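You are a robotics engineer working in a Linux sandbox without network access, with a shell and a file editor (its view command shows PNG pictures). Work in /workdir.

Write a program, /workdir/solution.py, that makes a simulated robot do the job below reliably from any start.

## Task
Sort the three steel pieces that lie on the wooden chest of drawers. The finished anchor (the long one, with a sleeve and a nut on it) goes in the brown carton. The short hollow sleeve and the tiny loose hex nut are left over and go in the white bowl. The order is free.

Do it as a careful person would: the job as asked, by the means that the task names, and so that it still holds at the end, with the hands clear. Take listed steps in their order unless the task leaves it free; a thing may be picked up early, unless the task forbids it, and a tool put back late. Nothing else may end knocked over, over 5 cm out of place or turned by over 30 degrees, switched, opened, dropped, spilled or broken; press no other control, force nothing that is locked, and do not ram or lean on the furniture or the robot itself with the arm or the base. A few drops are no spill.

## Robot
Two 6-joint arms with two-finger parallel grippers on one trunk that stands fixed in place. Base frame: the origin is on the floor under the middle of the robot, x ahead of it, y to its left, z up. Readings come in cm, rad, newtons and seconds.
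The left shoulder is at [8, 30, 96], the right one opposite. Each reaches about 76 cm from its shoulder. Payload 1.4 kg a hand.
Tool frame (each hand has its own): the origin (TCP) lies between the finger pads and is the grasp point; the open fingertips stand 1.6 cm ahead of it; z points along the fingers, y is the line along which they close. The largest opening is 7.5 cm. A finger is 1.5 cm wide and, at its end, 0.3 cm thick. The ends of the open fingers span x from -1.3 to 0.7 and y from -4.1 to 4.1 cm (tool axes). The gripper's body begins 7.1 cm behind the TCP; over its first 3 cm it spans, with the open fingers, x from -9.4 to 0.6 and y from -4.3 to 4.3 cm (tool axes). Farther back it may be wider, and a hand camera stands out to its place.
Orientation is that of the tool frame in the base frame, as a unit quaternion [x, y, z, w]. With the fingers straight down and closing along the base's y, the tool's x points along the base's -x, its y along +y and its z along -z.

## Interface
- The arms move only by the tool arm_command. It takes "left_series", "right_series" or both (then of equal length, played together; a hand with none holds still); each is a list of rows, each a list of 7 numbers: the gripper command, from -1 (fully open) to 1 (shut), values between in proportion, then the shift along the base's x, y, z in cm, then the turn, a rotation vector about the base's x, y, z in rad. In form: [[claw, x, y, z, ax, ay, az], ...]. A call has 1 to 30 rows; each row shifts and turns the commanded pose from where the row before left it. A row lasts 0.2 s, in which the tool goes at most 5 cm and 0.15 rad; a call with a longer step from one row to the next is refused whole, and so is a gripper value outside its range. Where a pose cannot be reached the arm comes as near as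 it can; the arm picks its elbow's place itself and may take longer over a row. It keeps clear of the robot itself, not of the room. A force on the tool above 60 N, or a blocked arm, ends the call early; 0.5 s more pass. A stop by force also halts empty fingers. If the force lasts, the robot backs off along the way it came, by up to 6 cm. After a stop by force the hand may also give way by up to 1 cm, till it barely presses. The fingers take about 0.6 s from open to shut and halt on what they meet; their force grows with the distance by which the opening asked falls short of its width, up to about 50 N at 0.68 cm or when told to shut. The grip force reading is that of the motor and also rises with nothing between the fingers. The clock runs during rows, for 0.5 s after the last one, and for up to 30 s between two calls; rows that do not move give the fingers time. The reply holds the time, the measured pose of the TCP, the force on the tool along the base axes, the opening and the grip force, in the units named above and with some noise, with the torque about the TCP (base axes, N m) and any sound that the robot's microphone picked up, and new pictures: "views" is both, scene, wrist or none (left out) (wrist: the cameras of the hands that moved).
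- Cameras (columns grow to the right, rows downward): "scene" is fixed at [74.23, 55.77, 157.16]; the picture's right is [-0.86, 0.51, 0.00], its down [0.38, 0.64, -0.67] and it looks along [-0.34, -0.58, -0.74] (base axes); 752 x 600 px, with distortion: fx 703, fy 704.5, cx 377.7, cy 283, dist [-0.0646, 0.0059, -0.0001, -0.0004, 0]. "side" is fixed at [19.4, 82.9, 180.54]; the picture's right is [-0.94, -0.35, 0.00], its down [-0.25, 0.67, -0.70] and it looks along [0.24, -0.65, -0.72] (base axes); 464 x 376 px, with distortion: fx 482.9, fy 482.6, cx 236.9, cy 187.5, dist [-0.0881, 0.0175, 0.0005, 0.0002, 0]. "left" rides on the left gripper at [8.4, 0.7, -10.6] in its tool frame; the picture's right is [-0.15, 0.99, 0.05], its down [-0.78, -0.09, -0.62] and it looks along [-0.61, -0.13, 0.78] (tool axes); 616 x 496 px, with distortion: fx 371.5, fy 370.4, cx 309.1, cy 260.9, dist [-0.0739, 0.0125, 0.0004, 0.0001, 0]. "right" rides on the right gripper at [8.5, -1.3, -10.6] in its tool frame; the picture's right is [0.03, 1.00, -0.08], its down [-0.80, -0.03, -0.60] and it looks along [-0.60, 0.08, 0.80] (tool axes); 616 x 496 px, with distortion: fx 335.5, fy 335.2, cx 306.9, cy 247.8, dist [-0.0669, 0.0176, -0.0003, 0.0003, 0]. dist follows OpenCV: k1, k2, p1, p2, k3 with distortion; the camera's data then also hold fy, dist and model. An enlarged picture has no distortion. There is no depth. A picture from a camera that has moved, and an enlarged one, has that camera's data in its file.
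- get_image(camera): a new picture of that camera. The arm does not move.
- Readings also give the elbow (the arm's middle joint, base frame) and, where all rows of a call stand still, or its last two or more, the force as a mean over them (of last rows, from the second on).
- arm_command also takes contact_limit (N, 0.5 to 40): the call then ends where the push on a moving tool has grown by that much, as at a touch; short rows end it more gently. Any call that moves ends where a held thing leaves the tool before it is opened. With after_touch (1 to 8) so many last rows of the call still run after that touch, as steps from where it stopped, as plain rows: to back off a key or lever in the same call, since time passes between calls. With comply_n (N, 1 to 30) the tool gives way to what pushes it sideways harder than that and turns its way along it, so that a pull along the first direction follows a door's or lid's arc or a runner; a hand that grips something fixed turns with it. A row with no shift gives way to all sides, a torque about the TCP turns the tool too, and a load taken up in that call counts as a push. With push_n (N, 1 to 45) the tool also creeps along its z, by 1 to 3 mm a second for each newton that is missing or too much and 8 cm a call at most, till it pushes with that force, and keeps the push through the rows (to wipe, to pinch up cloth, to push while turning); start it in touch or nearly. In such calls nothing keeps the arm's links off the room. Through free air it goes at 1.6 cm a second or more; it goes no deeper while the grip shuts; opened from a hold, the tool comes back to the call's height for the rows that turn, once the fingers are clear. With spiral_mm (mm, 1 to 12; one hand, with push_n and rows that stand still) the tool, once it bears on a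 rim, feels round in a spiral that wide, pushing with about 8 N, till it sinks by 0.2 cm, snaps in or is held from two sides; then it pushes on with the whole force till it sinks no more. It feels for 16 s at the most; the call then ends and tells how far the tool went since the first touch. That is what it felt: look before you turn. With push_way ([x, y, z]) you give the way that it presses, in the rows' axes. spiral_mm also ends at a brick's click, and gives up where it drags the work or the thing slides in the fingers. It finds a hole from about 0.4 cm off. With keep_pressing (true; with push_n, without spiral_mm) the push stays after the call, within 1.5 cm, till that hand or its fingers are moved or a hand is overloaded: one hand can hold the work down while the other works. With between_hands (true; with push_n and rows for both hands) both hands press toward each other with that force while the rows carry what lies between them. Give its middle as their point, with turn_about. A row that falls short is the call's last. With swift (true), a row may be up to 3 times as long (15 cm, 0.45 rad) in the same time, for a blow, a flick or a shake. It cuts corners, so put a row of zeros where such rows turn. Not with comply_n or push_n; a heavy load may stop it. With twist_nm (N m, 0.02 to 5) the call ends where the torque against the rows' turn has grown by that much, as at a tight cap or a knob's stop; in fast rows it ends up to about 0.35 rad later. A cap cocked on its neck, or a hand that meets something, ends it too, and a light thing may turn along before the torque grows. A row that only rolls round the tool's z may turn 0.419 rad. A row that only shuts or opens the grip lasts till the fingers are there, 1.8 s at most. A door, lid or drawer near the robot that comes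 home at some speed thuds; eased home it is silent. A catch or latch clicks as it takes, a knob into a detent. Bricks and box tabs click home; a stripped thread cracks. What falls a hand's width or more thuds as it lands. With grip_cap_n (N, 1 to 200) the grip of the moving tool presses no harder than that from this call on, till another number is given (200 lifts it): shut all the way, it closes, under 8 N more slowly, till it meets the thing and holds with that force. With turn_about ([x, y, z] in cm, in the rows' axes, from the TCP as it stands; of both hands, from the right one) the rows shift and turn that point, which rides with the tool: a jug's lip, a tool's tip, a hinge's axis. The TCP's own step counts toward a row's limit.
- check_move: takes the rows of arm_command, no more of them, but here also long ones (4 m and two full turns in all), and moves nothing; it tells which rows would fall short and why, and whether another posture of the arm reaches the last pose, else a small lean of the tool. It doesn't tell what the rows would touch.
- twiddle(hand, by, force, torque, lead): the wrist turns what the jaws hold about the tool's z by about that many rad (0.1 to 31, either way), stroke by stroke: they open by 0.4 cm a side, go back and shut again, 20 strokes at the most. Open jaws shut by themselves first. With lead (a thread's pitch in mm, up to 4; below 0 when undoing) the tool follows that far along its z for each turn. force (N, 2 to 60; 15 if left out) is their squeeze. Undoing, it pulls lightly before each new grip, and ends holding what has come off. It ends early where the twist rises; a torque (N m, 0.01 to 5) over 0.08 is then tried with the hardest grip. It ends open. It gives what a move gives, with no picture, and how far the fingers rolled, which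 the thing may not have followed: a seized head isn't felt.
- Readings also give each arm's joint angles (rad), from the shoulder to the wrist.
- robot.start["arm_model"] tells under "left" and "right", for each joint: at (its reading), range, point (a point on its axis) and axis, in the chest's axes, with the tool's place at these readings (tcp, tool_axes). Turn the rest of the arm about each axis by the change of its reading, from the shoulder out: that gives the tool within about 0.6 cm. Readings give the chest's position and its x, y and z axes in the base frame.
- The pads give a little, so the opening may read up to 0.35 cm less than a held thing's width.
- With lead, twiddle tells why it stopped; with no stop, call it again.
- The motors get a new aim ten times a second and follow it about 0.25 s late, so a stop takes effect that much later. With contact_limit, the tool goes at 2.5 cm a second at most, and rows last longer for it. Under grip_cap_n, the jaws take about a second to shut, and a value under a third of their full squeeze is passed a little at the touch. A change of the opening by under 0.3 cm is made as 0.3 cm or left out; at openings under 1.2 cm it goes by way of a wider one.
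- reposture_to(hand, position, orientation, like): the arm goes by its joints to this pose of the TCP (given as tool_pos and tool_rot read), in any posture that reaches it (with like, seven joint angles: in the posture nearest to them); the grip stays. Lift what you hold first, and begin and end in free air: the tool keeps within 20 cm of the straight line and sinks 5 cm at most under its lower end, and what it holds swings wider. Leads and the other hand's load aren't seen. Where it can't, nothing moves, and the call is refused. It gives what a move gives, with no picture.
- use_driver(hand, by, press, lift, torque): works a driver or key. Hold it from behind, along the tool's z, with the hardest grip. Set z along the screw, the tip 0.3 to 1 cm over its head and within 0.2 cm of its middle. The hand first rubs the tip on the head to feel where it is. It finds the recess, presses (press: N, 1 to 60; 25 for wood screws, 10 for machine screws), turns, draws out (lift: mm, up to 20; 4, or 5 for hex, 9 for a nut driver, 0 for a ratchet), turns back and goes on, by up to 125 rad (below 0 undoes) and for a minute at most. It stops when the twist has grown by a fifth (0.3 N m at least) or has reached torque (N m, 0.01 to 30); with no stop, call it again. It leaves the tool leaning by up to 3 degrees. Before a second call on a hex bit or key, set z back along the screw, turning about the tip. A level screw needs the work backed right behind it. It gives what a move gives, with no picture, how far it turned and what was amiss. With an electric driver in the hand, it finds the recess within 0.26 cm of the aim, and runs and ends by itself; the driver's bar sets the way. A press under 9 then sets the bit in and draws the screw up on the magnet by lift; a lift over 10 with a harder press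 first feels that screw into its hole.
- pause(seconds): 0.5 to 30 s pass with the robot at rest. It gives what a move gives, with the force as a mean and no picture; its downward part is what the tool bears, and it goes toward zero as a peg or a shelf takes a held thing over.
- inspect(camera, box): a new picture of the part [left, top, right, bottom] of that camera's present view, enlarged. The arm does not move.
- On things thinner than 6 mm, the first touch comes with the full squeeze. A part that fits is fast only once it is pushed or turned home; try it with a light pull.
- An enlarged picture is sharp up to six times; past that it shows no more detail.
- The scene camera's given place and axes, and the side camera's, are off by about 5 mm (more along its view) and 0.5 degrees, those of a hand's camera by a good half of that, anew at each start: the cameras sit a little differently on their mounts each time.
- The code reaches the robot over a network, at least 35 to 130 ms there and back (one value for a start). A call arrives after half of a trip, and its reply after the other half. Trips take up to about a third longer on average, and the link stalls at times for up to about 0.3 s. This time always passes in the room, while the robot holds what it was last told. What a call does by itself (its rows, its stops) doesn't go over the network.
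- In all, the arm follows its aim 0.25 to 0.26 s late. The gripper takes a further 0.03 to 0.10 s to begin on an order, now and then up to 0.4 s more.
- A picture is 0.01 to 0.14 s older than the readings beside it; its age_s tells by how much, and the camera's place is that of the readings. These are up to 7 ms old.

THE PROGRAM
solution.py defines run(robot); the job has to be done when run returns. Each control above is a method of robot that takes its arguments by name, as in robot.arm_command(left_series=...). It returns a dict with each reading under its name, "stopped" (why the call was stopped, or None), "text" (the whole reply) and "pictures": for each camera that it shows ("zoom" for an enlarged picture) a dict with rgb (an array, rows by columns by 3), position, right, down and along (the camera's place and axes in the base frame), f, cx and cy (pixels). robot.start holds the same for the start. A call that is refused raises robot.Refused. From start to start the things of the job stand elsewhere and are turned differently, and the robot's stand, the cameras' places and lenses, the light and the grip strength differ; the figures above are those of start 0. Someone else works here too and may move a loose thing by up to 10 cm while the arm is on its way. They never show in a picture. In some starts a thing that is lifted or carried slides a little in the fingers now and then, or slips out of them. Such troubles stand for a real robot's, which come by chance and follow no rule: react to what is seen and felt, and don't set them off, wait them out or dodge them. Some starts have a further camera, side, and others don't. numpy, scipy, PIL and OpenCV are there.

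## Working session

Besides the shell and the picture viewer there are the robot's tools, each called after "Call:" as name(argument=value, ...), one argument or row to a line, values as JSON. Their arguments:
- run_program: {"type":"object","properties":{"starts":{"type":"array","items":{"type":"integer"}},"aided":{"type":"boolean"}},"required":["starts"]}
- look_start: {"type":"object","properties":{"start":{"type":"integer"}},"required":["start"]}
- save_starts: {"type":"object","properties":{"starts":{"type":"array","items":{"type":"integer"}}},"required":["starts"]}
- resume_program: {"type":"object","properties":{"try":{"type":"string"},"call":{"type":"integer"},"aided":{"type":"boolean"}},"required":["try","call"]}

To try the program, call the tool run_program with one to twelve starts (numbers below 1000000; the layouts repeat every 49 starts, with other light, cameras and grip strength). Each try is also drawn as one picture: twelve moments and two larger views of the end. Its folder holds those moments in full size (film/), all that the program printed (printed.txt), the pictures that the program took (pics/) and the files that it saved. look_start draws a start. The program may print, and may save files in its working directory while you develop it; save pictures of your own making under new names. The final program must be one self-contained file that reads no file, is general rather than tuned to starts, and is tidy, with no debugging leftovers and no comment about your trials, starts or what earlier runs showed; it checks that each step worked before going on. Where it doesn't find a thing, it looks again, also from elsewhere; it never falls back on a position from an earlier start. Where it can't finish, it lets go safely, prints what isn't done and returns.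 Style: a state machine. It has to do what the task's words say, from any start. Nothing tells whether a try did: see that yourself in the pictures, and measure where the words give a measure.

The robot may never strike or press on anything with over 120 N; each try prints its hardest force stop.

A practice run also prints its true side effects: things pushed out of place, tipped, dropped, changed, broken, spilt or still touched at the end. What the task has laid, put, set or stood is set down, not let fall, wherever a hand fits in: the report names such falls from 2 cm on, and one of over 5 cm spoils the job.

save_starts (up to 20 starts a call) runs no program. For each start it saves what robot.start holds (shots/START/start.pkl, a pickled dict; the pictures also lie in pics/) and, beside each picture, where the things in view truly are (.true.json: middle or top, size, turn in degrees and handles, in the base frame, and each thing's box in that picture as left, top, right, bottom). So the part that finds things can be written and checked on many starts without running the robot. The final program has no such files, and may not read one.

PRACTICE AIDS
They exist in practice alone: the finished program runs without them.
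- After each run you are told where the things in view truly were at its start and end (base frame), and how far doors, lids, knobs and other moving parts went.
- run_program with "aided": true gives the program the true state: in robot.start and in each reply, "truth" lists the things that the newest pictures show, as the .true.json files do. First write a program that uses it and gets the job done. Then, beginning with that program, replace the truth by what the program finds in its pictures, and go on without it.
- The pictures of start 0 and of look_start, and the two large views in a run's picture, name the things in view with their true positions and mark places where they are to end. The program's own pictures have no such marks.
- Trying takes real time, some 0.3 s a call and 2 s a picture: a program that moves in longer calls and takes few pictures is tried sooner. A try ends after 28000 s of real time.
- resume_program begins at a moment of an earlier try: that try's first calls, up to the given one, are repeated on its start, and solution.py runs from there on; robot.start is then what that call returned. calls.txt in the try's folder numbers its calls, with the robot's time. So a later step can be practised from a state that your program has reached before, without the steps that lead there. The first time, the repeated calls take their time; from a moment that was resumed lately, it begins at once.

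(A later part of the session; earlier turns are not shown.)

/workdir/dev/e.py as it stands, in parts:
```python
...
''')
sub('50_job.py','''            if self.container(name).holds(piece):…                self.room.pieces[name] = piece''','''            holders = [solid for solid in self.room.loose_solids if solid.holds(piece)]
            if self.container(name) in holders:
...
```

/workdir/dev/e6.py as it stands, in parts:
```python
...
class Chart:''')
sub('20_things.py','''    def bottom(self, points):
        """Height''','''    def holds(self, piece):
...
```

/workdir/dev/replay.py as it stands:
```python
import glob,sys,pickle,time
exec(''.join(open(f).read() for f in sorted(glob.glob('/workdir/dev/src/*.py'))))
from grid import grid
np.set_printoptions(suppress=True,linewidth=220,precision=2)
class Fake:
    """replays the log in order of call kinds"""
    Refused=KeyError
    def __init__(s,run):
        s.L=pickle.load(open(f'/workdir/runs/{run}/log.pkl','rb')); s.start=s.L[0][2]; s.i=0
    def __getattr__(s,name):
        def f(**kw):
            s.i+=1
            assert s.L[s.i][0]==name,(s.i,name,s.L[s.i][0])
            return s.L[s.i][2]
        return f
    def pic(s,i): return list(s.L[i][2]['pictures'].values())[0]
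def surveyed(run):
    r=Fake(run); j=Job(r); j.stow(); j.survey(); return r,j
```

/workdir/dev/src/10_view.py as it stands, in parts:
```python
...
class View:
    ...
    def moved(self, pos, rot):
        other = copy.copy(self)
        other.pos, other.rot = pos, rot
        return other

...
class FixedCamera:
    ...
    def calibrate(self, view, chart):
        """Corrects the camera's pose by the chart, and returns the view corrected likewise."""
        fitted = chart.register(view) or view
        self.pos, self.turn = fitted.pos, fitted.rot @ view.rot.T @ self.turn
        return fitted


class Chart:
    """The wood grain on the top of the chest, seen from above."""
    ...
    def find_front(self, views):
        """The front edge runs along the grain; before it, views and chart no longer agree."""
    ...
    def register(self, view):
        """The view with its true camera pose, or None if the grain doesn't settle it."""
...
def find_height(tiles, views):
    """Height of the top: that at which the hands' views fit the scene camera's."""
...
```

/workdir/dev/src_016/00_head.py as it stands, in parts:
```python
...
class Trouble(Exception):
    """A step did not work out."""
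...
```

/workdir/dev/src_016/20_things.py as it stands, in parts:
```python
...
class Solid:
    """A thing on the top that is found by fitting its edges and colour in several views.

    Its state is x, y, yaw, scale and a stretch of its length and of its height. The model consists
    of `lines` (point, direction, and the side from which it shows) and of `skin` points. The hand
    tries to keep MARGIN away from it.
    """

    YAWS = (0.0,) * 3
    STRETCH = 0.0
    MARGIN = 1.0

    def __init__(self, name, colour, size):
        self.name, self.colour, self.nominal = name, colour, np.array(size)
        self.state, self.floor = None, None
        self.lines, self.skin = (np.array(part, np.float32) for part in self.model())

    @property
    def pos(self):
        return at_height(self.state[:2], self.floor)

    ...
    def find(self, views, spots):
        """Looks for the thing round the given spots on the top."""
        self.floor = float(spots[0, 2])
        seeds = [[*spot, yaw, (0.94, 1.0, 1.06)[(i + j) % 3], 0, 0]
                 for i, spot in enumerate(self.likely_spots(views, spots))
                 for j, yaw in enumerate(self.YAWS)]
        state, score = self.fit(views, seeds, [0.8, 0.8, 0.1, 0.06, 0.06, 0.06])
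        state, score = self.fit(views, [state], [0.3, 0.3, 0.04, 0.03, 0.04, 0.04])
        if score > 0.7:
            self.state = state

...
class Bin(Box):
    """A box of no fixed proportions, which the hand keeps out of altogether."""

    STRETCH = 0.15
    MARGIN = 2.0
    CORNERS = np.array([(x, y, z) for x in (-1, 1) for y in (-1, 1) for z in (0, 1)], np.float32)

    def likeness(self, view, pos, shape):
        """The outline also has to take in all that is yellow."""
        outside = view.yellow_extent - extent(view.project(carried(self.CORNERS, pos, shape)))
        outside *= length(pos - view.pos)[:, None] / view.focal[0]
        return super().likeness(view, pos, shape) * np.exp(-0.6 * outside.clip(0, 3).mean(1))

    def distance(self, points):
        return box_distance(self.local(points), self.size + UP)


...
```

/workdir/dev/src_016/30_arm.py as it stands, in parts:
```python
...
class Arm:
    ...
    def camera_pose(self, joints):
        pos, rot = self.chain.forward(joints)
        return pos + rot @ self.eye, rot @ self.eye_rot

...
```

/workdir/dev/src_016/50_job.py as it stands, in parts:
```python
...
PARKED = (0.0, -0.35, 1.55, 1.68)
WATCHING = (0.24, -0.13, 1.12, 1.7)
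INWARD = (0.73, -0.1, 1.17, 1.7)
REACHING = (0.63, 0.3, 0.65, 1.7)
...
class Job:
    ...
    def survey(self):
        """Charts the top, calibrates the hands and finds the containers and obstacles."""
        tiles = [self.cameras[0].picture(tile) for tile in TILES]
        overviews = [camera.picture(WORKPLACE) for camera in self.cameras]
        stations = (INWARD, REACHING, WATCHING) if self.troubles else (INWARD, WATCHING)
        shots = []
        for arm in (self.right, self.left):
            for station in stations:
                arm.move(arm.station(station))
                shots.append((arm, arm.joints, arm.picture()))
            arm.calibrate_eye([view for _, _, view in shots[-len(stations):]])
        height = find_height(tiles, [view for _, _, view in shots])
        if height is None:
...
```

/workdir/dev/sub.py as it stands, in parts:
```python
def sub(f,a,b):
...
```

```bash
cd /workdir/dev && cat src/40_plan.py; cat t5.py t6.py; cat rec.py; ls /workdir /workdir/runs 2>/dev/null | head -80
```

```text
# ---------------------------------------------------------------------------------------------
# Planning
# ---------------------------------------------------------------------------------------------

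class Plan:
    """A choice of some numbers, within their LIMITS, that has the least cost."""

    def __init__(self, arm, room, **guess):
        self.arm, self.room, self.cost = arm, room, np.inf
        self.choice = np.array(self.Choice(*np.mean(self.LIMITS, 1))._replace(**guess))
        self.improve(0)

    @property
    def feasible(self):
        return self.cost < self.MOST_COST

    def improve(self, gain=0.3):
        """Chooses anew, if that lowers the cost by the gain."""
        low, high = np.transpose(self.LIMITS)
        wide = np.random.default_rng(0).triangular(low, (low + high) / 2, high, (1500, len(low)))
        near = np.clip(self.choice + 0.3 * (wide[:500] - wide[-500:]), low, high)
        seeds = np.vstack([self.choice, near, wide])
        choice, cost = minimise(self.costs, seeds, (high - low) / 8, (low, high), 30, 250)
        self.cost = self.costs(self.choice[None])[0]
        if cost < self.cost - gain:
            self.choice, self.cost = choice, cost


class Grasp(Plan):
    """How the fingers come down astride a piece, with their tips on the top.

    If the piece lies too close to a neighbour, they ease that aside as they come down, by `shove`.
    """

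    Choice = namedtuple("Choice", "heading tilt lean along opening back aside shove")
    LIMITS = Choice((-1.9, 1.9), (0.05, 0.75), (-0.12, 0.12), (-0.6, 0.6), (2.6, 5.0), (-0.2, 1.4),
                    (-1.0, 1.0), (-6.0, 4.8))
    MOST_COST = 30
    NEAR, LIFTED, HOVER = 2.0, 2.8, 6.5

    def __init__(self, arm, room, piece, tilt):
        self.piece, self.wanted_tilt = piece, tilt
        self.neighbour = max(room.loose_solids, key=lambda solid: solid.inside(piece.centre))
        ways = at_height(circle(36), 0)
        self.toward_neighbour = ways[self.neighbour.inside(piece.centre + ways).argmax()]
        super().__init__(arm, room)

    @property
    def opening(self):
        return self.Choice(*self.choice).opening

    def postures(self, choices, rise):
        choice = self.Choice(*choices.T)
        turn = spin(2, choice.heading)
        rot = attitude(choice.heading, choice.tilt, lean=choice.lean)
        behind = np.minimum(0.15 / np.tan(choice.tilt), 0.45 if self.piece.form.upright else 0.25)
        slant = max(rise - self.NEAR, 0)
        offset = np.stack([-behind - slant * choice.back, slant * choice.aside,
                           rise + abs(choice.lean) * choice.opening / 2], -1)
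        spot = self.piece.centre + np.outer(choice.along, self.piece.size[0] * self.piece.axis)
        if rise > self.NEAR:
            spot -= np.outer(choice.shove.clip(0), self.toward_neighbour)
        tip = at_height(spot[:, :2], self.piece.floor) + (turn @ offset[..., None])[..., 0]
        return self.arm.chain.inverse(tip - rot @ TIP, rot)

    def posture(self, rise):
        """The joint angles with the fingertips that far above the top."""
        return self.postures(self.choice[None], rise)[0]

    def costs(self, choices):
        choice, neighbour = self.Choice(*choices.T), self.neighbour
        shove = np.outer(choice.shove.clip(0), self.toward_neighbour)
        across = spin(2, choice.heading)[..., 1]
        tips = self.piece.centre + np.outer([-0.5, 0.5], choice.opening)[..., None] * across
        total = 4 * np.sqrt(length(shove)) + 30 * neighbour.inside(tips - shove).clip(0).sum(0)
        for rise, extra in ((self.HOVER, 1.5), (self.LIFTED, 0.4), (0, 0.2)):
            joints = self.postures(choices, rise)
            centres, radii = self.arm.hull(joints, choice.opening)
            crowding = self.room.crowding(centres, radii, extra, but=neighbour)
            if rise == 0:  # the neighbour has given way by then, and the fingers have to shut
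                centres = np.hstack([centres, self.arm.hull(joints, 0)[0]]) - shove[:, None]
                radii = np.tile(radii, 2)
            crowding += closeness(neighbour.distance(centres) - radii, neighbour.MARGIN + extra)
            total += 4 * crowding + 3 * crowding ** 3 + 100 * self.arm.chain.strain(joints)
        total += 100 * (0.5 - self.postures(choices, self.NEAR)[:, 2]).clip(0) ** 2  # bent elbow
        oblong = self.piece.form.half_length > self.piece.form.radius
        askew = oblong * across @ self.piece.axis
        return (total + 6 * askew ** 2 + 30 * askew ** 6 + 60 * choice.lean ** 2
                + 8 * (choice.tilt - self.wanted_tilt) ** 2 + 3 * choice.along ** 2
                + 0.3 * (choice.opening - 4) ** 2 + (choice.back - 0.6) ** 2 + choice.aside ** 2
                + 0.5 * joints[:, 4] ** 2 + 0.3 * joints[:, 5] ** 2)

    def offset(self, joints):
        """How far the fingertips are ahead of their place, to its left and above it."""
        here, there = self.arm.chain.tip(np.array([joints, self.posture(0)]))
        return (here - there) @ spin(2, self.Choice(*self.choice).heading)

    def miss(self, joints):
        """The offset as a multiple of what does no harm."""
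        ahead = 0.25 + 0.2 * self.piece.size[0] * (not self.piece.form.upright)
        return abs(self.offset(joints) / [ahead, 0.7, 0.5]).max()

    def load(self, joints):
        """The piece as it lies in the fingers once they have shut in this posture."""
        pos, rot = self.arm.chain.forward(joints)
        centre, axis = np.array([self.piece.centre - pos, self.piece.axis]) @ rot * (1 - ACROSS)
        half_length, radius = self.piece.size
        reach = max(half_length - radius / 2, 0) * axis / length(axis)
        return Load(np.linspace(centre - reach, centre + reach, 5), radius)


class SetDown(Plan):
    """How a load is lowered into a container, at best `aside` to the left of its middle."""

    Choice = namedtuple("Choice", "x y rise heading tilt roll slant_x slant_y raised_tilt")
    LIMITS = Choice((-4, 4), (-4, 4), (-2, 4), (-1.9, 1.9), (0.0, 1.2), (-1.6, 1.6), (-1.2, 0.8),
                    (-1.0, 1.0), (-0.15, 0.3))
    MOST_COST = 50
    OPENING = 2.6

    def __init__(self, arm, room, container, load, aside):
        self.container, self.load, self.aside = container, load, aside
        x, y, _ = container.pos - arm.chain.base
        stretch = np.interp(np.hypot(x, y), (55, 72), (0, 1))
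        super().__init__(arm, room, heading=np.arctan2(y, x), tilt=0.5 + 0.6 * stretch,
                         rise=4 * stretch)

    def postures(self, choices):
        """The postures above the rim and at the bottom, and the load's beads at the bottom."""
        choice, container = self.Choice(*choices.T), self.container
        rot = attitude(choice.heading, choice.tilt, choice.roll)
        raised = attitude(choice.heading, choice.tilt + choice.raised_tilt, choice.roll)
        centre = self.load.beads.mean(0)
        corners = [(x, side * self.OPENING / 2, TIP[2]) for x in (-0.55, 0.55) for side in (-1, 1)]
        spot = container.pos + at_height(choices[:, :2], 0)
        beads = carried(self.load.beads - centre, spot, rot)
        underside = np.hstack([beads - self.load.radius * UP, carried(corners - centre, spot, rot)])
        rise = (container.bottom(underside) - underside[..., 2]).max(1) + choice.rise.clip(0)
        over_rim = container.floor + container.size[2] + 2.5
        climb = (over_rim - underside[..., 2].min(1) - rise).clip(1)
        low = spot + np.outer(rise, UP)
        high = low + climb[:, None] * at_height(np.c_[choice.slant_x, choice.slant_y], 1)
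        return (self.arm.chain.inverse(high - raised @ centre, raised),
                self.arm.chain.inverse(low - rot @ centre, rot), beads + rise[:, None, None] * UP)

    def ends(self):
        above, below, _ = self.postures(self.choice[None])
        return above[0], below[0]

    def fall(self, joints):
        """How far the middle of the load would fall from these postures."""
        pos, rot = self.arm.chain.forward(joints)
        height = (pos + rot @ self.load.beads.mean(0))[..., 2]
        return height - self.load.radius - self.container.bottom(self.container.pos)

    def costs(self, choices):
        choice = self.Choice(*choices.T)
        above, below, beads = self.postures(choices)
        joints = np.linspace(above, below, 4)
        crowding = self.room.crowding(*self.arm.hull(joints, self.OPENING, self.load), 0.5).max(0)
        astray = (1 + self.load.radius - self.container.inside(beads).min(1)).clip(0)
        fall = self.fall(below).clip(0)
        off_place = length(choices[:, :2] - self.aside * spin(2, choice.heading)[:, :2, 1])
        return (2 * crowding + 100 * crowding ** 3 + 10 * astray ** 2 + 0.5 * fall + 0.5 * fall ** 2
                + 100 * self.arm.chain.strain(joints).sum(0) + 0.15 * off_place ** 2
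                + 0.5 * (choice.slant_x ** 2 + choice.slant_y ** 2) + 3 * choice.raised_tilt ** 2
                + 0.5 * below[:, 4] ** 2 + 0.3 * below[:, 5] ** 2)


def route(arm, room, goal):
    """Postures that lead to the goal, clear of all things and with the load over the top."""
    start = arm.joints
    middle = (start + goal) / 2

    def costs(vias):
        joints = np.concatenate([np.linspace(start, vias, 9), np.linspace(vias, goal, 9)[1:]])
        tips = arm.chain.tip(joints)
        risk = room.crowding(*arm.hull(joints[1:-1], arm.opening, arm.load), 1.5)
        risk += (room.chart.height + 2 - tips[1:-1, :, 2]).clip(0)
        if arm.load is not None:
            risk += 0.1 * (4 - room.chart.depth(tips[1:-1])).clip(0)
        detour = length(np.diff(tips, axis=0)).sum(0) - length(tips[-1] - tips[0])
        return (10 * (risk.mean(0) + risk.max(0)) + 100 * arm.chain.strain(vias) + 0.05 * detour
                + 0.3 * length(vias - middle) ** 2)

    if costs(middle[None])[0] < 0.3:
        return [goal]
    seeds = middle + np.vstack([np.zeros(6), np.random.default_rng(0).normal(0, 0.2, (200, 6))])
    via, _ = minimise(costs, seeds, np.full(6, 0.15), (arm.chain.low, arm.chain.high), 8, 80)
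    return [via, goal]


from replay import *
V=[]
old=Room.find_solids
def fs(s,v): V[:]=v; old(s,v); V.append(s)
Room.find_solids=fs
try: r,j=surveyed(sys.argv[1])
except Trouble as t: print(t)
room=V.pop()
ims=[]
for v in V:
    im=(np.exp(v.log)-2).clip(0,255).astype(np.uint8); o=im.copy(); o[v.yellow]=(255,0,255); ims.append(((im*0.6+o*0.4)).astype(np.uint8))
    print(round(float(v.cast),2),v.yellow.mean().round(3),v.wood.mean().round(2))
from PIL import Image
rows=[np.hstack([cv2.resize(i,(420,300)) for i in ims[k:k+3]]+[np.zeros((300,420,3),np.uint8)]*(3-len(ims[k:k+3]))) for k in range(0,len(ims),3)]
Image.fromarray(np.vstack(rows)).save('m.png')
b=room.bin; sp=room.free_spots(b); print(sp[:,:2].min(0),sp[:,:2].max(0)); ls=b.likely_spots(V,sp); print(ls.mean(0),ls.min(0),ls.max(0))
st,sc=b.fit(V,[[58,43.7,-0.087,1,0,0]],[0.5,0.5,0.05,0.05,0.05,0.05]); print(st,sc,[b.scores(st[None],[v])[0].round(2) for v in V])
from replay import *
r,j=surveyed(sys.argv[1]); room=j.room
print('front',room.chart.front,room.chart.inward)
V=j.look_around(); P=np.array(eval(sys.argv[2])+[room.chart.height+0.3]); print('depth',room.chart.depth(P))
ims=[];crops=[]
for v in V:
    im=(np.exp(v.log)-2).clip(0,255).astype(np.uint8)[...,::-1].copy(); u=v.project(P[None])[0]
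    c=cv2.getRectSubPix(im,(80,64),tuple(map(float,u))); crops.append(c)
    B=room.blobs(v)
    for o in v.outlines: cv2.polylines(im,[o],True,(255,0,0),2)
    for b in B: cv2.polylines(im,[b.outline],True,(0,255,0),2)
    cv2.circle(im,tuple(u.astype(int)),22,(0,0,255),1)
    print([(v.meet(b.outline,P[2]).mean(0)[:2].round(1).tolist(),b.weight) for b in B]); ims.append(im)
grid(ims+crops,4,400)
bv=[room.blobs(v) for v in V]
G=[Piece(f,room.chart.height,b) for bs in bv for b in bs for f in FORMS[3:]]
for g in G: g.fit(bv)
for g in sorted(G,key=lambda g:-g.support)[:8]: print(g.form.upright,g.state,round(g.support,2),[(V.index(b.view),round(g.mismatch(b),2)) for b in g.blobs])


# ---- development recorder ----
import pickle as _pk, time as _tm, traceback as _tb
_LOG=[]; _TXT=[]; _ST=[0,0]; _SL=set(); _RNG=np.random.default_rng()
def _say(*a): _TXT.append(' '.join(str(x) for x in a))
class _Rec:
    def __init__(s,robot,drop=()):
        s._r=robot; s.start=dict(robot.start); s.Refused=robot.Refused; s.n=0
        s.start['pictures']={k:v for k,v in robot.start['pictures'].items() if k not in drop}; _LOG.append(('start',{},s.start))
    def __getattr__(s,name):
        def f(**kw):
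            if name=='arm_command' and SLIP and _ST[0]=='CARRY' and _ST[1] not in _SL:
                k,rows=list(kw.items())[0]; _SL.add(_ST[1]); n=int(_RNG.integers(1,len(rows)+1))
                rows=[list(x) for x in rows[:n+1]]+[[0.4,0,0,0,0,0,0]]*2+[[1,0,0,0,0,0,0]]*3
                for x in rows[n-1:-5]: x[0]=0.4
                kw={k:rows}; r=dict(s._r.arm_command(**kw)); r['stopped']='injected slip'; _LOG.append((name,kw,r)); return r
            r=getattr(s._r,name)(**kw); _LOG.append((name,kw,r)); return r
        return f
def _wrap(cls,name,after,before=lambda *a,**k:None):
    old=getattr(cls,name)
    def new(s,*a,**k):
        b=before(s,*a,**k); r=old(s,*a,**k); after(s,r,b,*a,**k); return r
    setattr(cls,name,new)
def _hooks():
    np.set_printoptions(suppress=True,linewidth=220,precision=2)
    for st in State:
        if hasattr(Job,st.name.lower()): _wrap(Job,st.name.lower(),lambda *a:None,lambda s,st=st:_ST.__setitem__(slice(2),(st.name,s.name)) or _say(f'== {st.name} {s.name} call {len(_LOG)} t={_LOG[-1][2].get("time_s")}'))
    _wrap(Arm,'calibrate',lambda s,r,b,v,q:_say(f' [{len(_LOG)-1}] cal',s.hand,'tip',s.chain.tip(q),'d',s.chain.tip(q)-b[0],'rot',np.degrees(turn_between(b[1],s.chain.forward(q)[1]))),lambda s,v,q:(s.chain.tip(q),s.chain.forward(q)[1]))
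    _wrap(Arm,'calibrate_eye',lambda s,r,b,v:_say(' eye',s.hand,s.eye-b),lambda s,v:s.eye.copy())
    cnt=[]
    _wrap(Chart,'align',lambda s,r,b,*a:cnt.append(int(r[1])))
    _wrap(Chart,'register',lambda s,r,b,*a:_say(f' [{len(_LOG)-1}] reg',cnt[2::3],'FAILED'*(r is None)) if r is None or len(cnt)>6 or max(cnt[2::3])<70 else None,lambda *a:cnt.clear())
    _wrap(Room,'find_solids',lambda s,r,b,v:_say(' h',round(s.chart.height,2),'front',s.chart.front,s.chart.inward,*[f'\n  {t.name} {t.state} {t.scores(t.state[None],v)}' for t in s.solids]))
    _wrap(Solid,'follow',lambda s,r,b,*a:(b!=s.state).any() and _say(' MOVED',s.name,b[:3],s.state[:3],s.scores(np.array([b,s.state]),a[0])),lambda s,*a:s.state.copy())
    _wrap(Room,'sight_pieces',lambda s,r,b,*a:_say(' seen',*[f"{n}{'^'*p.form.upright} {p.state} {p.support:.2f}" for n,p in r.items()]))
    _wrap(Plan,'improve',lambda s,r,b,*a:_say(' plan',type(s).__name__,s.arm.hand,s.choice,round(s.cost,2),*(['fall',round(s.fall(s.ends()[1]),2)] if isinstance(s,SetDown) else [])))
    _wrap(Arm,'feel',lambda s,r,b,o,g,*a,**k:_say(' feel',r,'calls',b,len(_LOG)-1,'tip',s.tip,'goal',s.chain.tip(g),'lag',(1000*(s.aim-s.joints)).round(),'w',s.reading('grip_width')),lambda *a,**k:len(_LOG))
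    _wrap(Arm,'set_opening',lambda s,r,b,w:_say(' opening',round(w,2),s.reading('grip_width'),s.reading('finger_force')))
    _wrap(Grasp,'miss',lambda s,r,b,q:_say(' miss',round(r,2),s.arm.chain.tip(q)-s.arm.chain.tip(s.posture(0))))
_run=run
def run(robot):
    _hooks(); t=_tm.process_time()
    try: _run(_Rec(robot,DROP))
    except Exception: _say(_tb.format_exc()); print(_tb.format_exc()[-600:])
    finally:
        open('trace.txt','w').write('\n'.join(_TXT)+'\n')
        if SAVE: _pk.dump(_LOG,open('log.pkl','wb'))
        print('cpu',round(_tm.process_time()-t))
/workdir:
dev
pics
runs
shots
solution.py
start0

/workdir/runs:
003_start0
004_start13
004_start2
005_start1
005_start17
005_start18
005_start19
005_start23
005_start25
005_start30
005_start31
005_start36
005_start49
005_start5
005_start7
006_start13
006_start3
007_start0
007_start1
007_start11
007_start25
007_start3
007_start7
008_start1
008_start11
008_start51
008_start53
008_start54
008_start55
008_start57
008_start58
008_start59
008_start61
008_start63
008_start64
009_start57
010_start65
010_start66
010_start67
010_start68
010_start69
010_start70
011_start68
011_start69
011_start71
011_start72
011_start73
011_start75
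012_start105
012_start76
012_start77
012_start78
012_start79
012_start80
012_start81
012_start82
012_start83
012_start84
012_start85
012_start98
013_start74
013_start79
013_start81
013_start98
014_start100
014_start101
014_start102
014_start103
014_start117
014_start123
014_start129
```

```bash
cd /workdir/dev && cat replay.py && python - <<'E'
from sub import sub
sub('50_job.py','''        height = find_height(tiles, [view for _, _, view in shots])…        chart.find_front(views)''','''        chart = Chart(tiles, find_height(tiles, [view for _, _, view in shots]))
        views, unplaced = [], set(self.arms)
        for arm, joints, view in shots:
            fitted = chart.register(view.moved(*arm.camera_pose(joints)))
            if fitted is not None:
                arm.calibrate(fitted, joints)
                views.append(fitted)
                unplaced.discard(arm)
        if not views or (unplaced and not self.troubles):
            raise Trouble("the pictures from a hand do not match the chart")
''')
sub('50_job.py','''        stations = (INWARD, REACHING, WATCHING) if self.troubles else (INWARD, WATCHING)''','''        stations = (PARKED, INWARD, REACHING, WATCHING) if self.troubles else (INWARD, WATCHING)''')
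sub('20_things.py','''    STRETCH = 0.0
    MARGIN = 1.0
''','''    STRETCH = 0.0
    MARGIN = 1.0
    LEAST_SCORE = 0.7
''')
sub('20_things.py','''        if score > 0.7:''','''        if score > self.LEAST_SCORE:''')
sub('20_things.py','''    STRETCH = 0.15
    MARGIN = 2.0
''','''    STRETCH = 0.15
    MARGIN = 2.0
    LEAST_SCORE = 0.35  # nothing else is yellow, and it may stand half out of sight
''')
E
./build.sh dev; python t5.py 019_start120; python t6.py 019_start133 "[37.6,-17.5]"
```

```text
import glob,sys,pickle,time
exec(''.join(open(f).read() for f in sorted(glob.glob('/workdir/dev/src/*.py'))))
from grid import grid
np.set_printoptions(suppress=True,linewidth=220,precision=2)
class Fake:
    """replays the log in order of call kinds"""
    Refused=KeyError
    def __init__(s,run):
        s.L=pickle.load(open(f'/workdir/runs/{run}/log.pkl','rb')); s.start=s.L[0][2]; s.i=0
    def __getattr__(s,name):
        def f(**kw):
            s.i+=1
            assert s.L[s.i][0]==name,(s.i,name,s.L[s.i][0])
            return s.L[s.i][2]
        return f
    def pic(s,i): return list(s.L[i][2]['pictures'].values())[0]
def surveyed(run):
    r=Fake(run); j=Job(r); j.stow(); j.survey(); return r,j
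1550 ../solution.py
-0.09 0.045 0.51
-0.15 0.003 0.47
-0.14 0.014 0.45
-0.13 0.002 0.43
-0.19 0.0 0.31
-0.18 0.06 0.39
[ 42. -50.] [93. 47.]
[64.62 39.03] [50. 32.] [80. 46.]
[57.62 43.87 -0.11  0.94  0.14  0.01] 0.5269924049658603 [np.float64(0.12), np.float64(0.0), np.float64(0.21), np.float64(0.02), np.float64(0.0), np.float64(0.17)]
front 36.75 [1.   0.02]
depth 0.5596372736617923
[([44.2, 14.1], 1.0)]
[([38.1, -16.7], 1.0), ([46.0, -23.9], 1.0), ([44.1, 14.9], 1.0)]
[([45.9, -24.6], 1.0), ([43.2, 13.8], 0.3)]
[([45.9, -24.4], 1.0), ([55.5, -9.6], 0.3), ([43.3, 13.9], 0.3), ([73.1, 12.5], 1.0)]
True [ 38.03 -16.69   0.84   0.97] 0.9 [(1, np.float64(0.11))]
False [ 37.83 -16.85   0.7    0.97] 0.78 [(1, np.float64(0.18))]
True [ 46.   -24.33   1.96   1.09] 0.03 [(3, np.float64(12.89))]
True [ 46.   -24.33   5.58   1.09] 0.03 [(3, np.float64(12.88))]
True [ 46.   -24.33   2.43   1.09] 0.03 [(3, np.float64(12.88))]
False [ 46.06 -23.9    4.68   1.09] 0.03 [(3, np.float64(12.74))]
False [ 46.06 -23.9    4.68   1.09] 0.03 [(3, np.float64(12.74))]
False [ 46.06 -23.9    4.44   1.09] 0.03 [(3, np.float64(12.78))]
```

```bash
cd /workdir/dev && rm -f ../runs/019_*/log.pkl.bak; df -h /workdir | tail -1; awk 'length>100{print FILENAME": "FNR}' src/*.py; cp -r src src_020
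```

```text
/dev/vda        252G  5.4G   76G   7% /
```

Call:
run_program(
  starts=[120,133,148,149,150,151,152,153,155,156,157,158],
)

```text
start 120: the program ran to its end; ended at 241 s after 163 calls; force stops 0; side effects: none; picture: runs/020_start120/film.png
truly, at the start (base frame, cm): finished anchor middle [49.7, 23.0, 92.5], turned -84.0 degrees; packing carton middle [66.5, 25.2, 94.7], turned 98.0 degrees; anchor sleeve middle [56.1, -17.0, 92.4], turned -84.0 degrees; cereal bowl middle [65.1, 0.3, 95.3], turned -142.0 degrees; hex nut middle [47.1, -14.6, 92.2], turned -33.0 degrees; parts bin middle [57.1, 43.9, 98.2], turned -95.0 degrees; top chest drawer middle [62.0, 7.2, 78.0], slid to 0.0 (shut 0.0, open 39.7); desk lamp switch middle [83.2, -33.3, 94.2], slid to -0.0 (shut 0.0, open 0.2); desk lamp middle [77.0, -26.6, 116.1], turned -104.0 degrees
truly, at the end (base frame, cm): finished anchor middle [66.9, 24.9, 93.0], turned 83.0 degrees; packing carton middle [66.3, 25.6, 94.7], turned 97.0 degrees; anchor sleeve middle [64.6, -1.4, 93.3], turned -62.0 degrees; cereal bowl middle [64.4, 0.0, 95.3], turned -141.0 degrees; hex nut middle [63.7, 2.4, 93.0], turned -32.0 degrees; parts bin middle [57.1, 43.9, 98.2], turned -95.0 degrees
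truly, parts that move: top chest drawer slides from 0 (shut) to 397 (open) mm: 0 at the start, 0 to 0 on the way, 0 at the end; desk lamp switch slides from 0 (shut) to 2 (open) mm: -0 at the start, -0 to -0 on the way, -0 at the end; second chest drawer slides from 0 (shut) to 397 (open) mm: 0 at the start, 0 to 0 on the way, 0 at the end
Done: the anchor is in the carton, the sleeve and the nut are in the bowl.
cpu 75

start 133: the program ran to its end; ended at 282 s after 190 calls; force stops 0; side effects: none; picture: runs/020_start133/film.png
truly, at the start (base frame, cm): finished anchor middle [43.8, 16.0, 83.6], turned -89.0 degrees; packing carton middle [61.1, 13.6, 85.6], turned 131.0 degrees; anchor sleeve middle [46.1, -20.8, 83.5], turned -89.0 degrees; cereal bowl middle [55.9, -1.6, 86.4], turned -170.0 degrees; hex nut middle [38.4, -13.9, 83.3], turned 124.0 degrees; parts bin middle [53.4, 32.3, 88.7], turned -98.0 degrees; desk lamp middle [64.2, -31.3, 105.0], turned -109.0 degrees; desk lamp switch middle [69.3, -37.8, 85.1], slid to -0.0 (shut 0.0, open 0.2); top chest drawer middle [53.6, 0.6, 70.5], slid to 0.0 (shut 0.0, open 36.1); desk lamp cord middle [80.0, -16.0, 86.8]; mug middle [72.9, 30.7, 87.8], turned -125.0 degrees; sponge middle [72.6, 16.3, 84.6]
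truly, at the end (base frame, cm): finished anchor middle [61.8, 13.2, 84.0], turned -127.0 degrees; packing carton middle [61.1, 13.6, 85.6], turned 131.0 degrees; anchor sleeve middle [56.8, -1.0, 84.3], turned 122.0 degrees; cereal bowl middle [55.9, -0.9, 86.4], turned -171.0 degrees; hex nut middle [56.0, 1.3, 84.1], turned 131.0 degrees; parts bin middle [53.4, 32.3, 88.7], turned -98.0 degrees; desk lamp middle [64.2, -31.3, 105.0], turned -109.0 degrees
truly, parts that move: desk lamp switch slides from 0 (shut) to 2 (open) mm: -0 at the start, -0 to -0 on the way, -0 at the end; top chest drawer slides from 0 (shut) to 361 (open) mm: 0 at the start, 0 to 0 on the way, 0 at the end; second chest drawer slides from 0 (shut) to 361 (open) mm: 0 at the start, 0 to 0 on the way, 0 at the end
Done: the anchor is in the carton, the sleeve and the nut are in the bowl.
cpu 79

start 148: the program ran to its end; ended at 240 s after 166 calls; force stops 0; side effects: none; picture: runs/020_start148/film.png
truly, at the start (base frame, cm): finished anchor middle [44.4, 12.7, 92.5], turned -94.0 degrees; packing carton middle [63.2, 10.7, 94.5], turned -116.0 degrees; anchor sleeve middle [43.9, -27.6, 92.4], turned -94.0 degrees; cereal bowl middle [52.8, -13.6, 95.5], turned 66.0 degrees; hex nut middle [38.7, -21.6, 92.1], turned -102.0 degrees; parts bin middle [52.7, 30.1, 98.1], turned -92.0 degrees; desk lamp middle [62.7, -40.5, 115.9], turned -114.0 degrees
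truly, at the end (base frame, cm): finished anchor middle [62.6, 12.1, 92.9], turned 99.0 degrees; packing carton middle [62.7, 10.3, 94.5], turned -112.0 degrees; anchor sleeve middle [53.0, -13.6, 93.3], turned -72.0 degrees; cereal bowl middle [53.0, -12.6, 95.5], turned 66.0 degrees; hex nut middle [52.6, -11.4, 93.0], turned -96.0 degrees; parts bin middle [52.7, 30.1, 98.1], turned -92.0 degrees; desk lamp middle [62.7, -40.5, 115.9], turned -114.0 degrees
truly, parts that move: top chest drawer slides from 0 (shut) to 394 (open) mm: 0 at the start, 0 to 0 on the way, 0 at the end; desk lamp switch slides from 0 (shut) to 2 (open) mm: -0 at the start, -0 to -0 on the way, -0 at the end; second chest drawer slides from 0 (shut) to 394 (open) mm: 0 at the start, 0 to 0 on the way, 0 at the end
Done: the anchor is in the carton, the sleeve and the nut are in the bowl.
cpu 73

start 149: the program ran to its end; ended at 252 s after 171 calls; force stops 0; side effects: none; picture: runs/020_start149/film.png
truly, at the start (base frame, cm): finished anchor middle [50.6, 20.4, 84.9], turned -86.0 degrees; packing carton middle [68.9, 21.3, 86.7], turned 50.0 degrees; anchor sleeve middle [55.1, -16.2, 84.8], turned -86.0 degrees; cereal bowl middle [66.2, 1.2, 87.6], turned -110.0 degrees; hex nut middle [48.5, -10.3, 84.5], turned -89.0 degrees; parts bin middle [59.4, 38.5, 89.9], turned -79.0 degrees; top chest drawer middle [61.3, 5.5, 71.7], slid to 0.0 (shut 0.0, open 36.1); desk lamp middle [73.8, -25.7, 106.3], turned -106.0 degrees; desk lamp switch middle [79.2, -32.0, 86.4], slid to -0.0 (shut 0.0, open 0.2); mug middle [80.3, 37.2, 89.1], turned -104.0 degrees
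truly, at the end (base frame, cm): finished anchor middle [71.7, 21.2, 85.3], turned -88.0 degrees; packing carton middle [69.4, 20.9, 86.7], turned 49.0 degrees; anchor sleeve middle [67.2, 0.3, 85.6], turned -35.0 degrees; cereal bowl middle [66.1, 0.7, 87.6], turned -106.0 degrees; hex nut middle [64.8, 1.5, 85.3], turned -91.0 degrees; parts bin middle [59.4, 38.5, 89.9], turned -79.0 degrees
truly, parts that move: top chest drawer slides from 0 (shut) to 361 (open) mm: 0 at the start, 0 to 0 on the way, 0 at the end; desk lamp switch slides from 0 (shut) to 2 (open) mm: -0 at the start, -0 to -0 on the way, -0 at the end; second chest drawer slides from 0 (shut) to 361 (open) mm: 0 at the start, 0 to 0 on the way, 0 at the end
Done: the anchor is in the carton, the sleeve and the nut are in the bowl.
cpu 79

start 150: the program ran to its end; ended at 261 s after 168 calls; force stops 0; side effects: none; picture: runs/020_start150/film.png
truly, at the start (base frame, cm): finished anchor middle [47.0, 17.5, 93.4], turned -93.0 degrees; packing carton middle [63.9, 15.9, 95.5], turned -116.0 degrees; anchor sleeve middle [46.9, -23.2, 93.2], turned -93.0 degrees; cereal bowl middle [58.8, -5.0, 96.5], turned 91.0 degrees; hex nut middle [43.0, -13.3, 93.0], turned -120.0 degrees; parts bin middle [64.0, 37.1, 98.8], turned -88.0 degrees
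truly, at the end (base frame, cm): finished anchor middle [63.9, 15.7, 93.8], turned -111.0 degrees; packing carton middle [63.9, 15.8, 95.5], turned -116.0 degrees; anchor sleeve middle [59.3, -5.8, 94.2], turned -56.0 degrees; cereal bowl middle [58.8, -4.6, 96.5], turned 91.0 degrees; hex nut middle [58.5, -3.3, 93.9], turned -119.0 degrees; parts bin middle [64.0, 37.1, 98.8], turned -88.0 degrees; desk lamp middle [66.0, -36.1, 117.0], turned -113.0 degrees
truly, parts that move: top chest drawer slides from 0 (shut) to 399 (open) mm: 0 at the start, 0 to 0 on the way, 0 at the end; desk lamp switch slides from 0 (shut) to 2 (open) mm: -0 at the start, -0 to -0 on the way, -0 at the end; second chest drawer slides from 0 (shut) to 399 (open) mm: 0 at the start, 0 to 0 on the way, 0 at the end
Done: the anchor is in the carton, the sleeve and the nut are in the bowl.
cpu 78

start 151: the program ran to its end; ended at 239 s after 157 calls; force stops 0; side effects: none; picture: runs/020_start151/film.png
truly, at the start (base frame, cm): finished anchor middle [50.0, 12.0, 92.0], turned -94.0 degrees; packing carton middle [61.6, 6.1, 94.0], turned 67.0 degrees; anchor sleeve middle [49.3, -28.0, 91.9], turned -94.0 degrees; cereal bowl middle [65.2, -14.3, 95.0], turned -1.0 degrees; hex nut middle [43.5, -23.3, 91.6], turned -98.0 degrees; parts bin middle [67.1, 31.5, 97.8], turned -94.0 degrees; top chest drawer middle [59.2, -5.5, 77.7], slid to 0.0 (shut 0.0, open 39.3)
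truly, at the end (base frame, cm): finished anchor middle [63.1, 5.8, 92.4], turned -41.0 degrees; packing carton middle [61.6, 6.0, 94.0], turned 68.0 degrees; anchor sleeve middle [65.7, -14.8, 92.8], turned -74.0 degrees; cereal bowl middle [65.3, -14.1, 95.0], turned -1.0 degrees; hex nut middle [65.6, -12.5, 92.5], turned -108.0 degrees; parts bin middle [67.1, 31.5, 97.8], turned -94.0 degrees
truly, parts that move: top chest drawer slides from 0 (shut) to 393 (open) mm: 0 at the start, 0 to 0 on the way, 0 at the end; desk lamp switch slides from 0 (shut) to 2 (open) mm: -0 at the start, -0 to -0 on the way, -0 at the end; second chest drawer slides from 0 (shut) to 393 (open) mm: 0 at the start, 0 to 0 on the way, 0 at the end
Done: the anchor is in the carton, the sleeve and the nut are in the bowl.
cpu 81

start 152: the program ran to its end; ended at 266 s after 185 calls; force stops 0; side effects: none; picture: runs/020_start152/film.png
truly, at the start (base frame, cm): finished anchor middle [47.2, 10.1, 84.6], turned -93.0 degrees; packing carton middle [65.0, 4.7, 86.6], turned -132.0 degrees; anchor sleeve middle [47.1, -26.9, 84.5], turned -93.0 degrees; cereal bowl middle [53.2, -7.7, 87.5], turned -21.0 degrees; hex nut middle [43.0, -23.8, 84.3], turned -53.0 degrees; parts bin middle [60.3, 25.1, 89.6], turned -70.0 degrees; desk lamp middle [64.5, -38.6, 106.2], turned -113.0 degrees; desk lamp switch middle [69.2, -45.6, 86.1], slid to -0.0 (shut 0.0, open 0.2); top chest drawer middle [56.0, -5.9, 71.4], slid to 0.0 (shut 0.0, open 36.3); desk lamp cord middle [81.5, -24.4, 87.8]
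truly, at the end (base frame, cm): finished anchor middle [65.0, 3.2, 85.0], turned -35.0 degrees; packing carton middle [64.4, 4.9, 86.6], turned -131.0 degrees; anchor sleeve middle [54.2, -8.6, 85.4], turned -65.0 degrees; cereal bowl middle [53.5, -7.5, 87.5], turned -21.0 degrees; hex nut middle [52.9, -6.4, 85.1], turned -33.0 degrees; parts bin middle [60.3, 25.1, 89.6], turned -70.0 degrees; desk lamp middle [64.5, -38.6, 106.2], turned -113.0 degrees
truly, parts that move: desk lamp switch slides from 0 (shut) to 2 (open) mm: -0 at the start, -0 to -0 on the way, -0 at the end; top chest drawer slides from 0 (shut) to 363 (open) mm: 0 at the start, 0 to 0 on the way, 0 at the end; second chest drawer slides from 0 (shut) to 363 (open) mm: 0 at the start, 0 to 0 on the way, 0 at the end
Done: the anchor is in the carton, the sleeve and the nut are in the bowl.
cpu 77

start 153: the program ran to its end; ended at 273 s after 186 calls; force stops 0; side effects: none; picture: runs/020_start153/film.png
truly, at the start (base frame, cm): finished anchor middle [45.3, 14.5, 84.0], turned -85.0 degrees; packing carton middle [55.9, 17.4, 85.9], turned 129.0 degrees; anchor sleeve middle [50.3, -22.0, 83.9], turned -85.0 degrees; cereal bowl middle [59.6, -6.0, 86.8], turned -131.0 degrees; hex nut middle [43.8, -19.0, 83.6], turned -53.0 degrees; parts bin middle [55.4, 33.8, 89.8], turned -85.0 degrees; desk lamp middle [69.0, -31.2, 105.4], turned -105.0 degrees; desk lamp switch middle [74.6, -37.4, 85.4], slid to -0.0 (shut 0.0, open 0.2); top chest drawer middle [56.1, -0.2, 70.8], slid to 0.0 (shut 0.0, open 36.1)
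truly, at the end (base frame, cm): finished anchor middle [56.4, 17.6, 84.4], turned -106.0 degrees; packing carton middle [55.9, 17.4, 85.9], turned 129.0 degrees; anchor sleeve middle [59.9, -6.6, 84.7], turned -67.0 degrees; cereal bowl middle [59.4, -5.4, 86.8], turned -131.0 degrees; hex nut middle [58.4, -4.1, 84.4], turned -41.0 degrees; parts bin middle [55.4, 33.8, 89.8], turned -85.0 degrees
truly, parts that move: desk lamp switch slides from 0 (shut) to 2 (open) mm: -0 at the start, -0 to -0 on the way, -0 at the end; top chest drawer slides from 0 (shut) to 361 (open) mm: 0 at the start, 0 to 0 on the way, 0 at the end; second chest drawer slides from 0 (shut) to 361 (open) mm: 0 at the start, 0 to 0 on the way, 0 at the end
Done: the anchor is in the carton, the sleeve and the nut are in the bowl.
cpu 75

start 155: the program ran to its end; ended at 246 s after 161 calls; force stops 0; side effects: none; picture: runs/020_start155/film.png
truly, at the start (base frame, cm): finished anchor middle [48.5, 16.2, 81.9], turned -84.0 degrees; packing carton middle [61.5, 21.7, 83.8], turned 0.0 degrees; anchor sleeve middle [54.1, -19.2, 81.8], turned -84.0 degrees; cereal bowl middle [63.3, -3.5, 84.7], turned -102.0 degrees; hex nut middle [50.0, -9.7, 81.6], turned 93.0 degrees; parts bin middle [57.9, 35.2, 87.3], turned -84.0 degrees; desk lamp middle [72.6, -27.7, 102.8], turned -104.0 degrees; desk lamp switch middle [78.1, -33.6, 83.4], slid to -0.0 (shut 0.0, open 0.2); top chest drawer middle [59.3, 2.2, 69.1], slid to 0.0 (shut 0.0, open 35.1); sponge middle [76.5, 14.4, 82.8]; mug middle [79.2, 32.6, 86.0], turned -115.0 degrees
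truly, at the end (base frame, cm): finished anchor middle [61.3, 21.6, 82.3], turned -88.0 degrees; packing carton middle [61.5, 21.7, 83.8], turned 0.0 degrees; anchor sleeve middle [64.3, -4.6, 82.6], turned -64.0 degrees; cereal bowl middle [63.7, -3.4, 84.7], turned -103.0 degrees; hex nut middle [63.3, -2.1, 82.4], turned 82.0 degrees; parts bin middle [57.9, 35.2, 87.3], turned -84.0 degrees
truly, parts that move: desk lamp switch slides from 0 (shut) to 2 (open) mm: -0 at the start, -0 to -0 on the way, -0 at the end; top chest drawer slides from 0 (shut) to 351 (open) mm: 0 at the start, 0 to 0 on the way, 0 at the end; second chest drawer slides from 0 (shut) to 351 (open) mm: 0 at the start, 0 to 0 on the way, 0 at the end
Done: the anchor is in the carton, the sleeve and the nut are in the bowl.
cpu 74

start 156: the program ran to its end; ended at 245 s after 163 calls; force stops 0; side effects: none; picture: runs/020_start156/film.png
truly, at the start (base frame, cm): finished anchor middle [42.2, 17.8, 83.6], turned -86.0 degrees; packing carton middle [59.4, 16.3, 85.5], turned -139.0 degrees; anchor sleeve middle [46.4, -18.4, 83.5], turned -86.0 degrees; cereal bowl middle [52.6, -5.1, 86.0], turned 62.0 degrees; hex nut middle [39.7, -13.7, 83.2], turned -58.0 degrees; parts bin middle [54.1, 36.6, 89.0], turned -94.0 degrees; desk lamp middle [64.8, -27.9, 104.8], turned -106.0 degrees; desk lamp switch middle [70.1, -34.2, 85.0], slid to -0.0 (shut 0.0, open 0.2); top chest drawer middle [52.6, 3.1, 70.5], slid to 0.0 (shut 0.0, open 35.8); sponge middle [73.5, 23.5, 84.5]; desk lamp cord middle [79.7, -12.0, 86.7]
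truly, at the end (base frame, cm): finished anchor middle [60.1, 16.3, 83.9], turned -66.0 degrees; packing carton middle [59.5, 16.7, 85.5], turned -139.0 degrees; anchor sleeve middle [53.6, -6.2, 84.2], turned -63.0 degrees; cereal bowl middle [53.0, -5.0, 86.0], turned 62.0 degrees; hex nut middle [52.1, -4.0, 83.9], turned -54.0 degrees; parts bin middle [54.1, 36.6, 89.0], turned -94.0 degrees; desk lamp middle [64.8, -27.9, 104.8], turned -106.0 degrees
truly, parts that move: desk lamp switch slides from 0 (shut) to 2 (open) mm: -0 at the start, -0 to -0 on the way, -0 at the end; top chest drawer slides from 0 (shut) to 358 (open) mm: 0 at the start, 0 to 0 on the way, 0 at the end; second chest drawer slides from 0 (shut) to 358 (open) mm: 0 at the start, 0 to 0 on the way, 0 at the end
Done: the anchor is in the carton, the sleeve and the nut are in the bowl.
cpu 75

start 157: the program ran to its end; ended at 253 s after 164 calls; force stops 0; side effects: none; picture: runs/020_start157/film.png
truly, at the start (base frame, cm): finished anchor middle [48.1, 11.3, 82.8], turned -91.0 degrees; packing carton middle [64.5, 11.8, 84.8], turned -88.0 degrees; anchor sleeve middle [49.5, -25.0, 82.7], turned -91.0 degrees; cereal bowl middle [64.1, -10.7, 85.3], turned 115.0 degrees; hex nut middle [44.0, -22.9, 82.5], turned -73.0 degrees; parts bin middle [61.5, 30.1, 88.4], turned -93.0 degrees; desk lamp middle [67.0, -35.8, 103.9], turned -111.0 degrees; desk lamp switch middle [71.9, -42.4, 84.3], slid to -0.0 (shut 0.0, open 0.2); top chest drawer middle [57.3, -4.1, 69.8], slid to 0.0 (shut 0.0, open 35.6); sponge middle [77.0, 16.1, 83.7]; mug middle [79.9, 30.7, 86.8], turned -134.0 degrees; desk lamp cord middle [83.1, -21.1, 85.9]
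truly, at the end (base frame, cm): finished anchor middle [65.4, 11.2, 83.2], turned -112.0 degrees; packing carton middle [64.8, 12.3, 84.8], turned -87.0 degrees; anchor sleeve middle [65.9, -12.0, 83.5], turned -69.0 degrees; cereal bowl middle [65.3, -10.6, 85.3], turned 115.0 degrees; hex nut middle [65.0, -9.4, 83.2], turned -70.0 degrees; parts bin middle [61.5, 30.1, 88.4], turned -93.0 degrees
truly, parts that move: desk lamp switch slides from 0 (shut) to 2 (open) mm: -0 at the start, -0 to -0 on the way, -0 at the end; top chest drawer slides from 0 (shut) to 356 (open) mm: 0 at the start, 0 to 0 on the way, 0 at the end; second chest drawer slides from 0 (shut) to 356 (open) mm: 0 at the start, 0 to 0 on the way, 0 at the end
Done: the anchor is in the carton, the sleeve and the nut are in the bowl.
cpu 81

start 158: the program ran to its end; ended at 252 s after 171 calls; force stops 0; side effects: none; picture: runs/020_start158/film.png
truly, at the start (base frame, cm): finished anchor middle [52.7, 19.2, 89.5], turned -95.0 degrees; packing carton middle [61.9, 14.0, 91.6], turned 66.0 degrees; anchor sleeve middle [51.2, -19.9, 89.4], turned -95.0 degrees; cereal bowl middle [65.9, -4.6, 92.4], turned -3.0 degrees; hex nut middle [46.6, -18.4, 89.1], turned 51.0 degrees; parts bin middle [67.0, 32.8, 95.2], turned -129.0 degrees; top chest drawer middle [61.3, 1.8, 75.5], slid to 0.0 (shut 0.0, open 38.4); desk lamp switch middle [73.8, -40.5, 91.1], slid to -0.0 (shut 0.0, open 0.2); desk lamp middle [69.1, -33.0, 112.3], turned -115.0 degrees
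truly, at the end (base frame, cm): finished anchor middle [62.9, 13.7, 89.9], turned -59.0 degrees; packing carton middle [61.5, 14.2, 91.6], turned 65.0 degrees; anchor sleeve middle [66.3, -4.5, 90.2], turned 113.0 degrees; cereal bowl middle [65.8, -4.5, 92.4], turned -6.0 degrees; parts bin middle [67.0, 32.8, 95.2], turned -129.0 degrees
truly, parts that move: top chest drawer slides from 0 (shut) to 384 (open) mm: 0 at the start, 0 to 0 on the way, 0 at the end; desk lamp switch slides from 0 (shut) to 2 (open) mm: -0 at the start, -0 to -0 on the way, -0 at the end; second chest drawer slides from 0 (shut) to 384 (open) mm: 0 at the start, 0 to 0 on the way, 0 at the end
Done: the anchor is in the carton, the sleeve and the nut are in the bowl.
cpu 77
```

```bash
cd /workdir/runs && for r in 020_*; do echo "$r $(grep -c FAILED $r/trace.txt) failedreg; $(grep -c '== RECOVER' $r/trace.txt) recover; $(grep -c MOVED $r/trace.txt) moved; falls $(grep -B3 '== SET_DOWN' $r/trace.txt | grep -o 'fall .*' | tr '\n' ' ') miss $(grep ' miss' $r/trace.txt | awk '{print $2}' | tr '\n' ' ')"; done; grep -h MOVED 020_*/trace.txt; tail -3 020_start158/calls.txt
```

```text
020_start120 3 failedreg; 0 recover; 1 moved; falls fall 1.11 fall 1.13 fall 1.45  miss 0.71 0.47 0.24 
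020_start133 0 failedreg; 0 recover; 1 moved; falls fall 0.0 fall 0.0 fall 0.22  miss 2.42 0.56 0.19 0.49 
020_start148 0 failedreg; 0 recover; 2 moved; falls fall 0.0 fall 0.02 fall 2.23  miss 0.21 0.19 0.18 
020_start149 3 failedreg; 0 recover; 2 moved; falls fall 1.77 fall 1.72 fall 2.05  miss 1.12 0.22 0.2 0.35 
020_start150 0 failedreg; 0 recover; 0 moved; falls fall 0.0 fall 0.11 fall 1.31  miss 0.19 0.21 0.19 
020_start151 1 failedreg; 0 recover; 0 moved; falls fall 0.0 fall 0.19 fall 2.07  miss 0.35 0.2 0.22 
020_start152 0 failedreg; 0 recover; 1 moved; falls fall 0.0 fall 0.03 fall 2.11  miss 1.1 0.39 0.24 0.26 
020_start153 0 failedreg; 0 recover; 0 moved; falls fall 0.0 fall 0.01 fall 1.63  miss 1.11 0.48 0.2 0.34 
020_start155 0 failedreg; 0 recover; 2 moved; falls fall 0.0 fall 0.0 fall 0.88  miss 0.35 0.29 0.2 
020_start156 0 failedreg; 0 recover; 2 moved; falls fall 0.0 fall 0.02 fall 0.54  miss 0.24 0.19 0.2 
020_start157 1 failedreg; 0 recover; 2 moved; falls fall 0.0 fall 0.06 fall 0.69  miss 0.86 0.2 0.22 
020_start158 2 failedreg; 0 recover; 0 moved; falls fall 0.5 fall 1.07 fall 1.77  miss 0.15 0.19 0.17 
 MOVED bowl [66.15  0.29  0.01] [65.63  0.31 -0.02] [1.54 2.2 ]
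 MOVED bowl [56.04 -3.78  0.19] [56.12 -3.09  0.07] [1.64 2.97]
 MOVED bowl [ 52.24 -12.5    0.01] [ 52.37 -12.01   0.02] [1.78 2.55]
 MOVED bowl [ 52.37 -12.01   0.02] [ 52.35 -11.55   0.07] [1.83 2.54]
 MOVED bowl [66.31  2.79 -0.14] [66.2   2.26  0.02] [1.86 2.61]
 MOVED carton [69.01 23.44  0.83] [69.48 22.94  0.82] [1.65 2.29]
 MOVED bowl [52.38 -6.21 -0.11] [52.76 -5.63 -0.16] [0.83 1.15]
 MOVED bowl [64.   -3.5   0.05] [64.31 -3.69 -0.01] [1.52 2.15]
 MOVED bowl [64.31 -3.69 -0.01] [64.51 -3.35 -0.08] [1.87 2.46]
 MOVED bowl [52.82 -6.34 -0.02] [53.17 -6.55 -0.  ] [2.38 3.19]
 MOVED bowl [53.17 -6.55 -0.  ] [53.17 -6.2  -0.05] [1.91 2.5 ]
 MOVED bowl [ 64.29 -11.66  -0.05] [ 65.12 -12.2   -0.07] [1.37 3.13]
 MOVED bowl [ 65.12 -12.2   -0.07] [ 65.44 -11.55   0.01] [1.59 3.12]
169 249.9 s get_image
170 251.6 s inspect
171 251.7 s inspect
```

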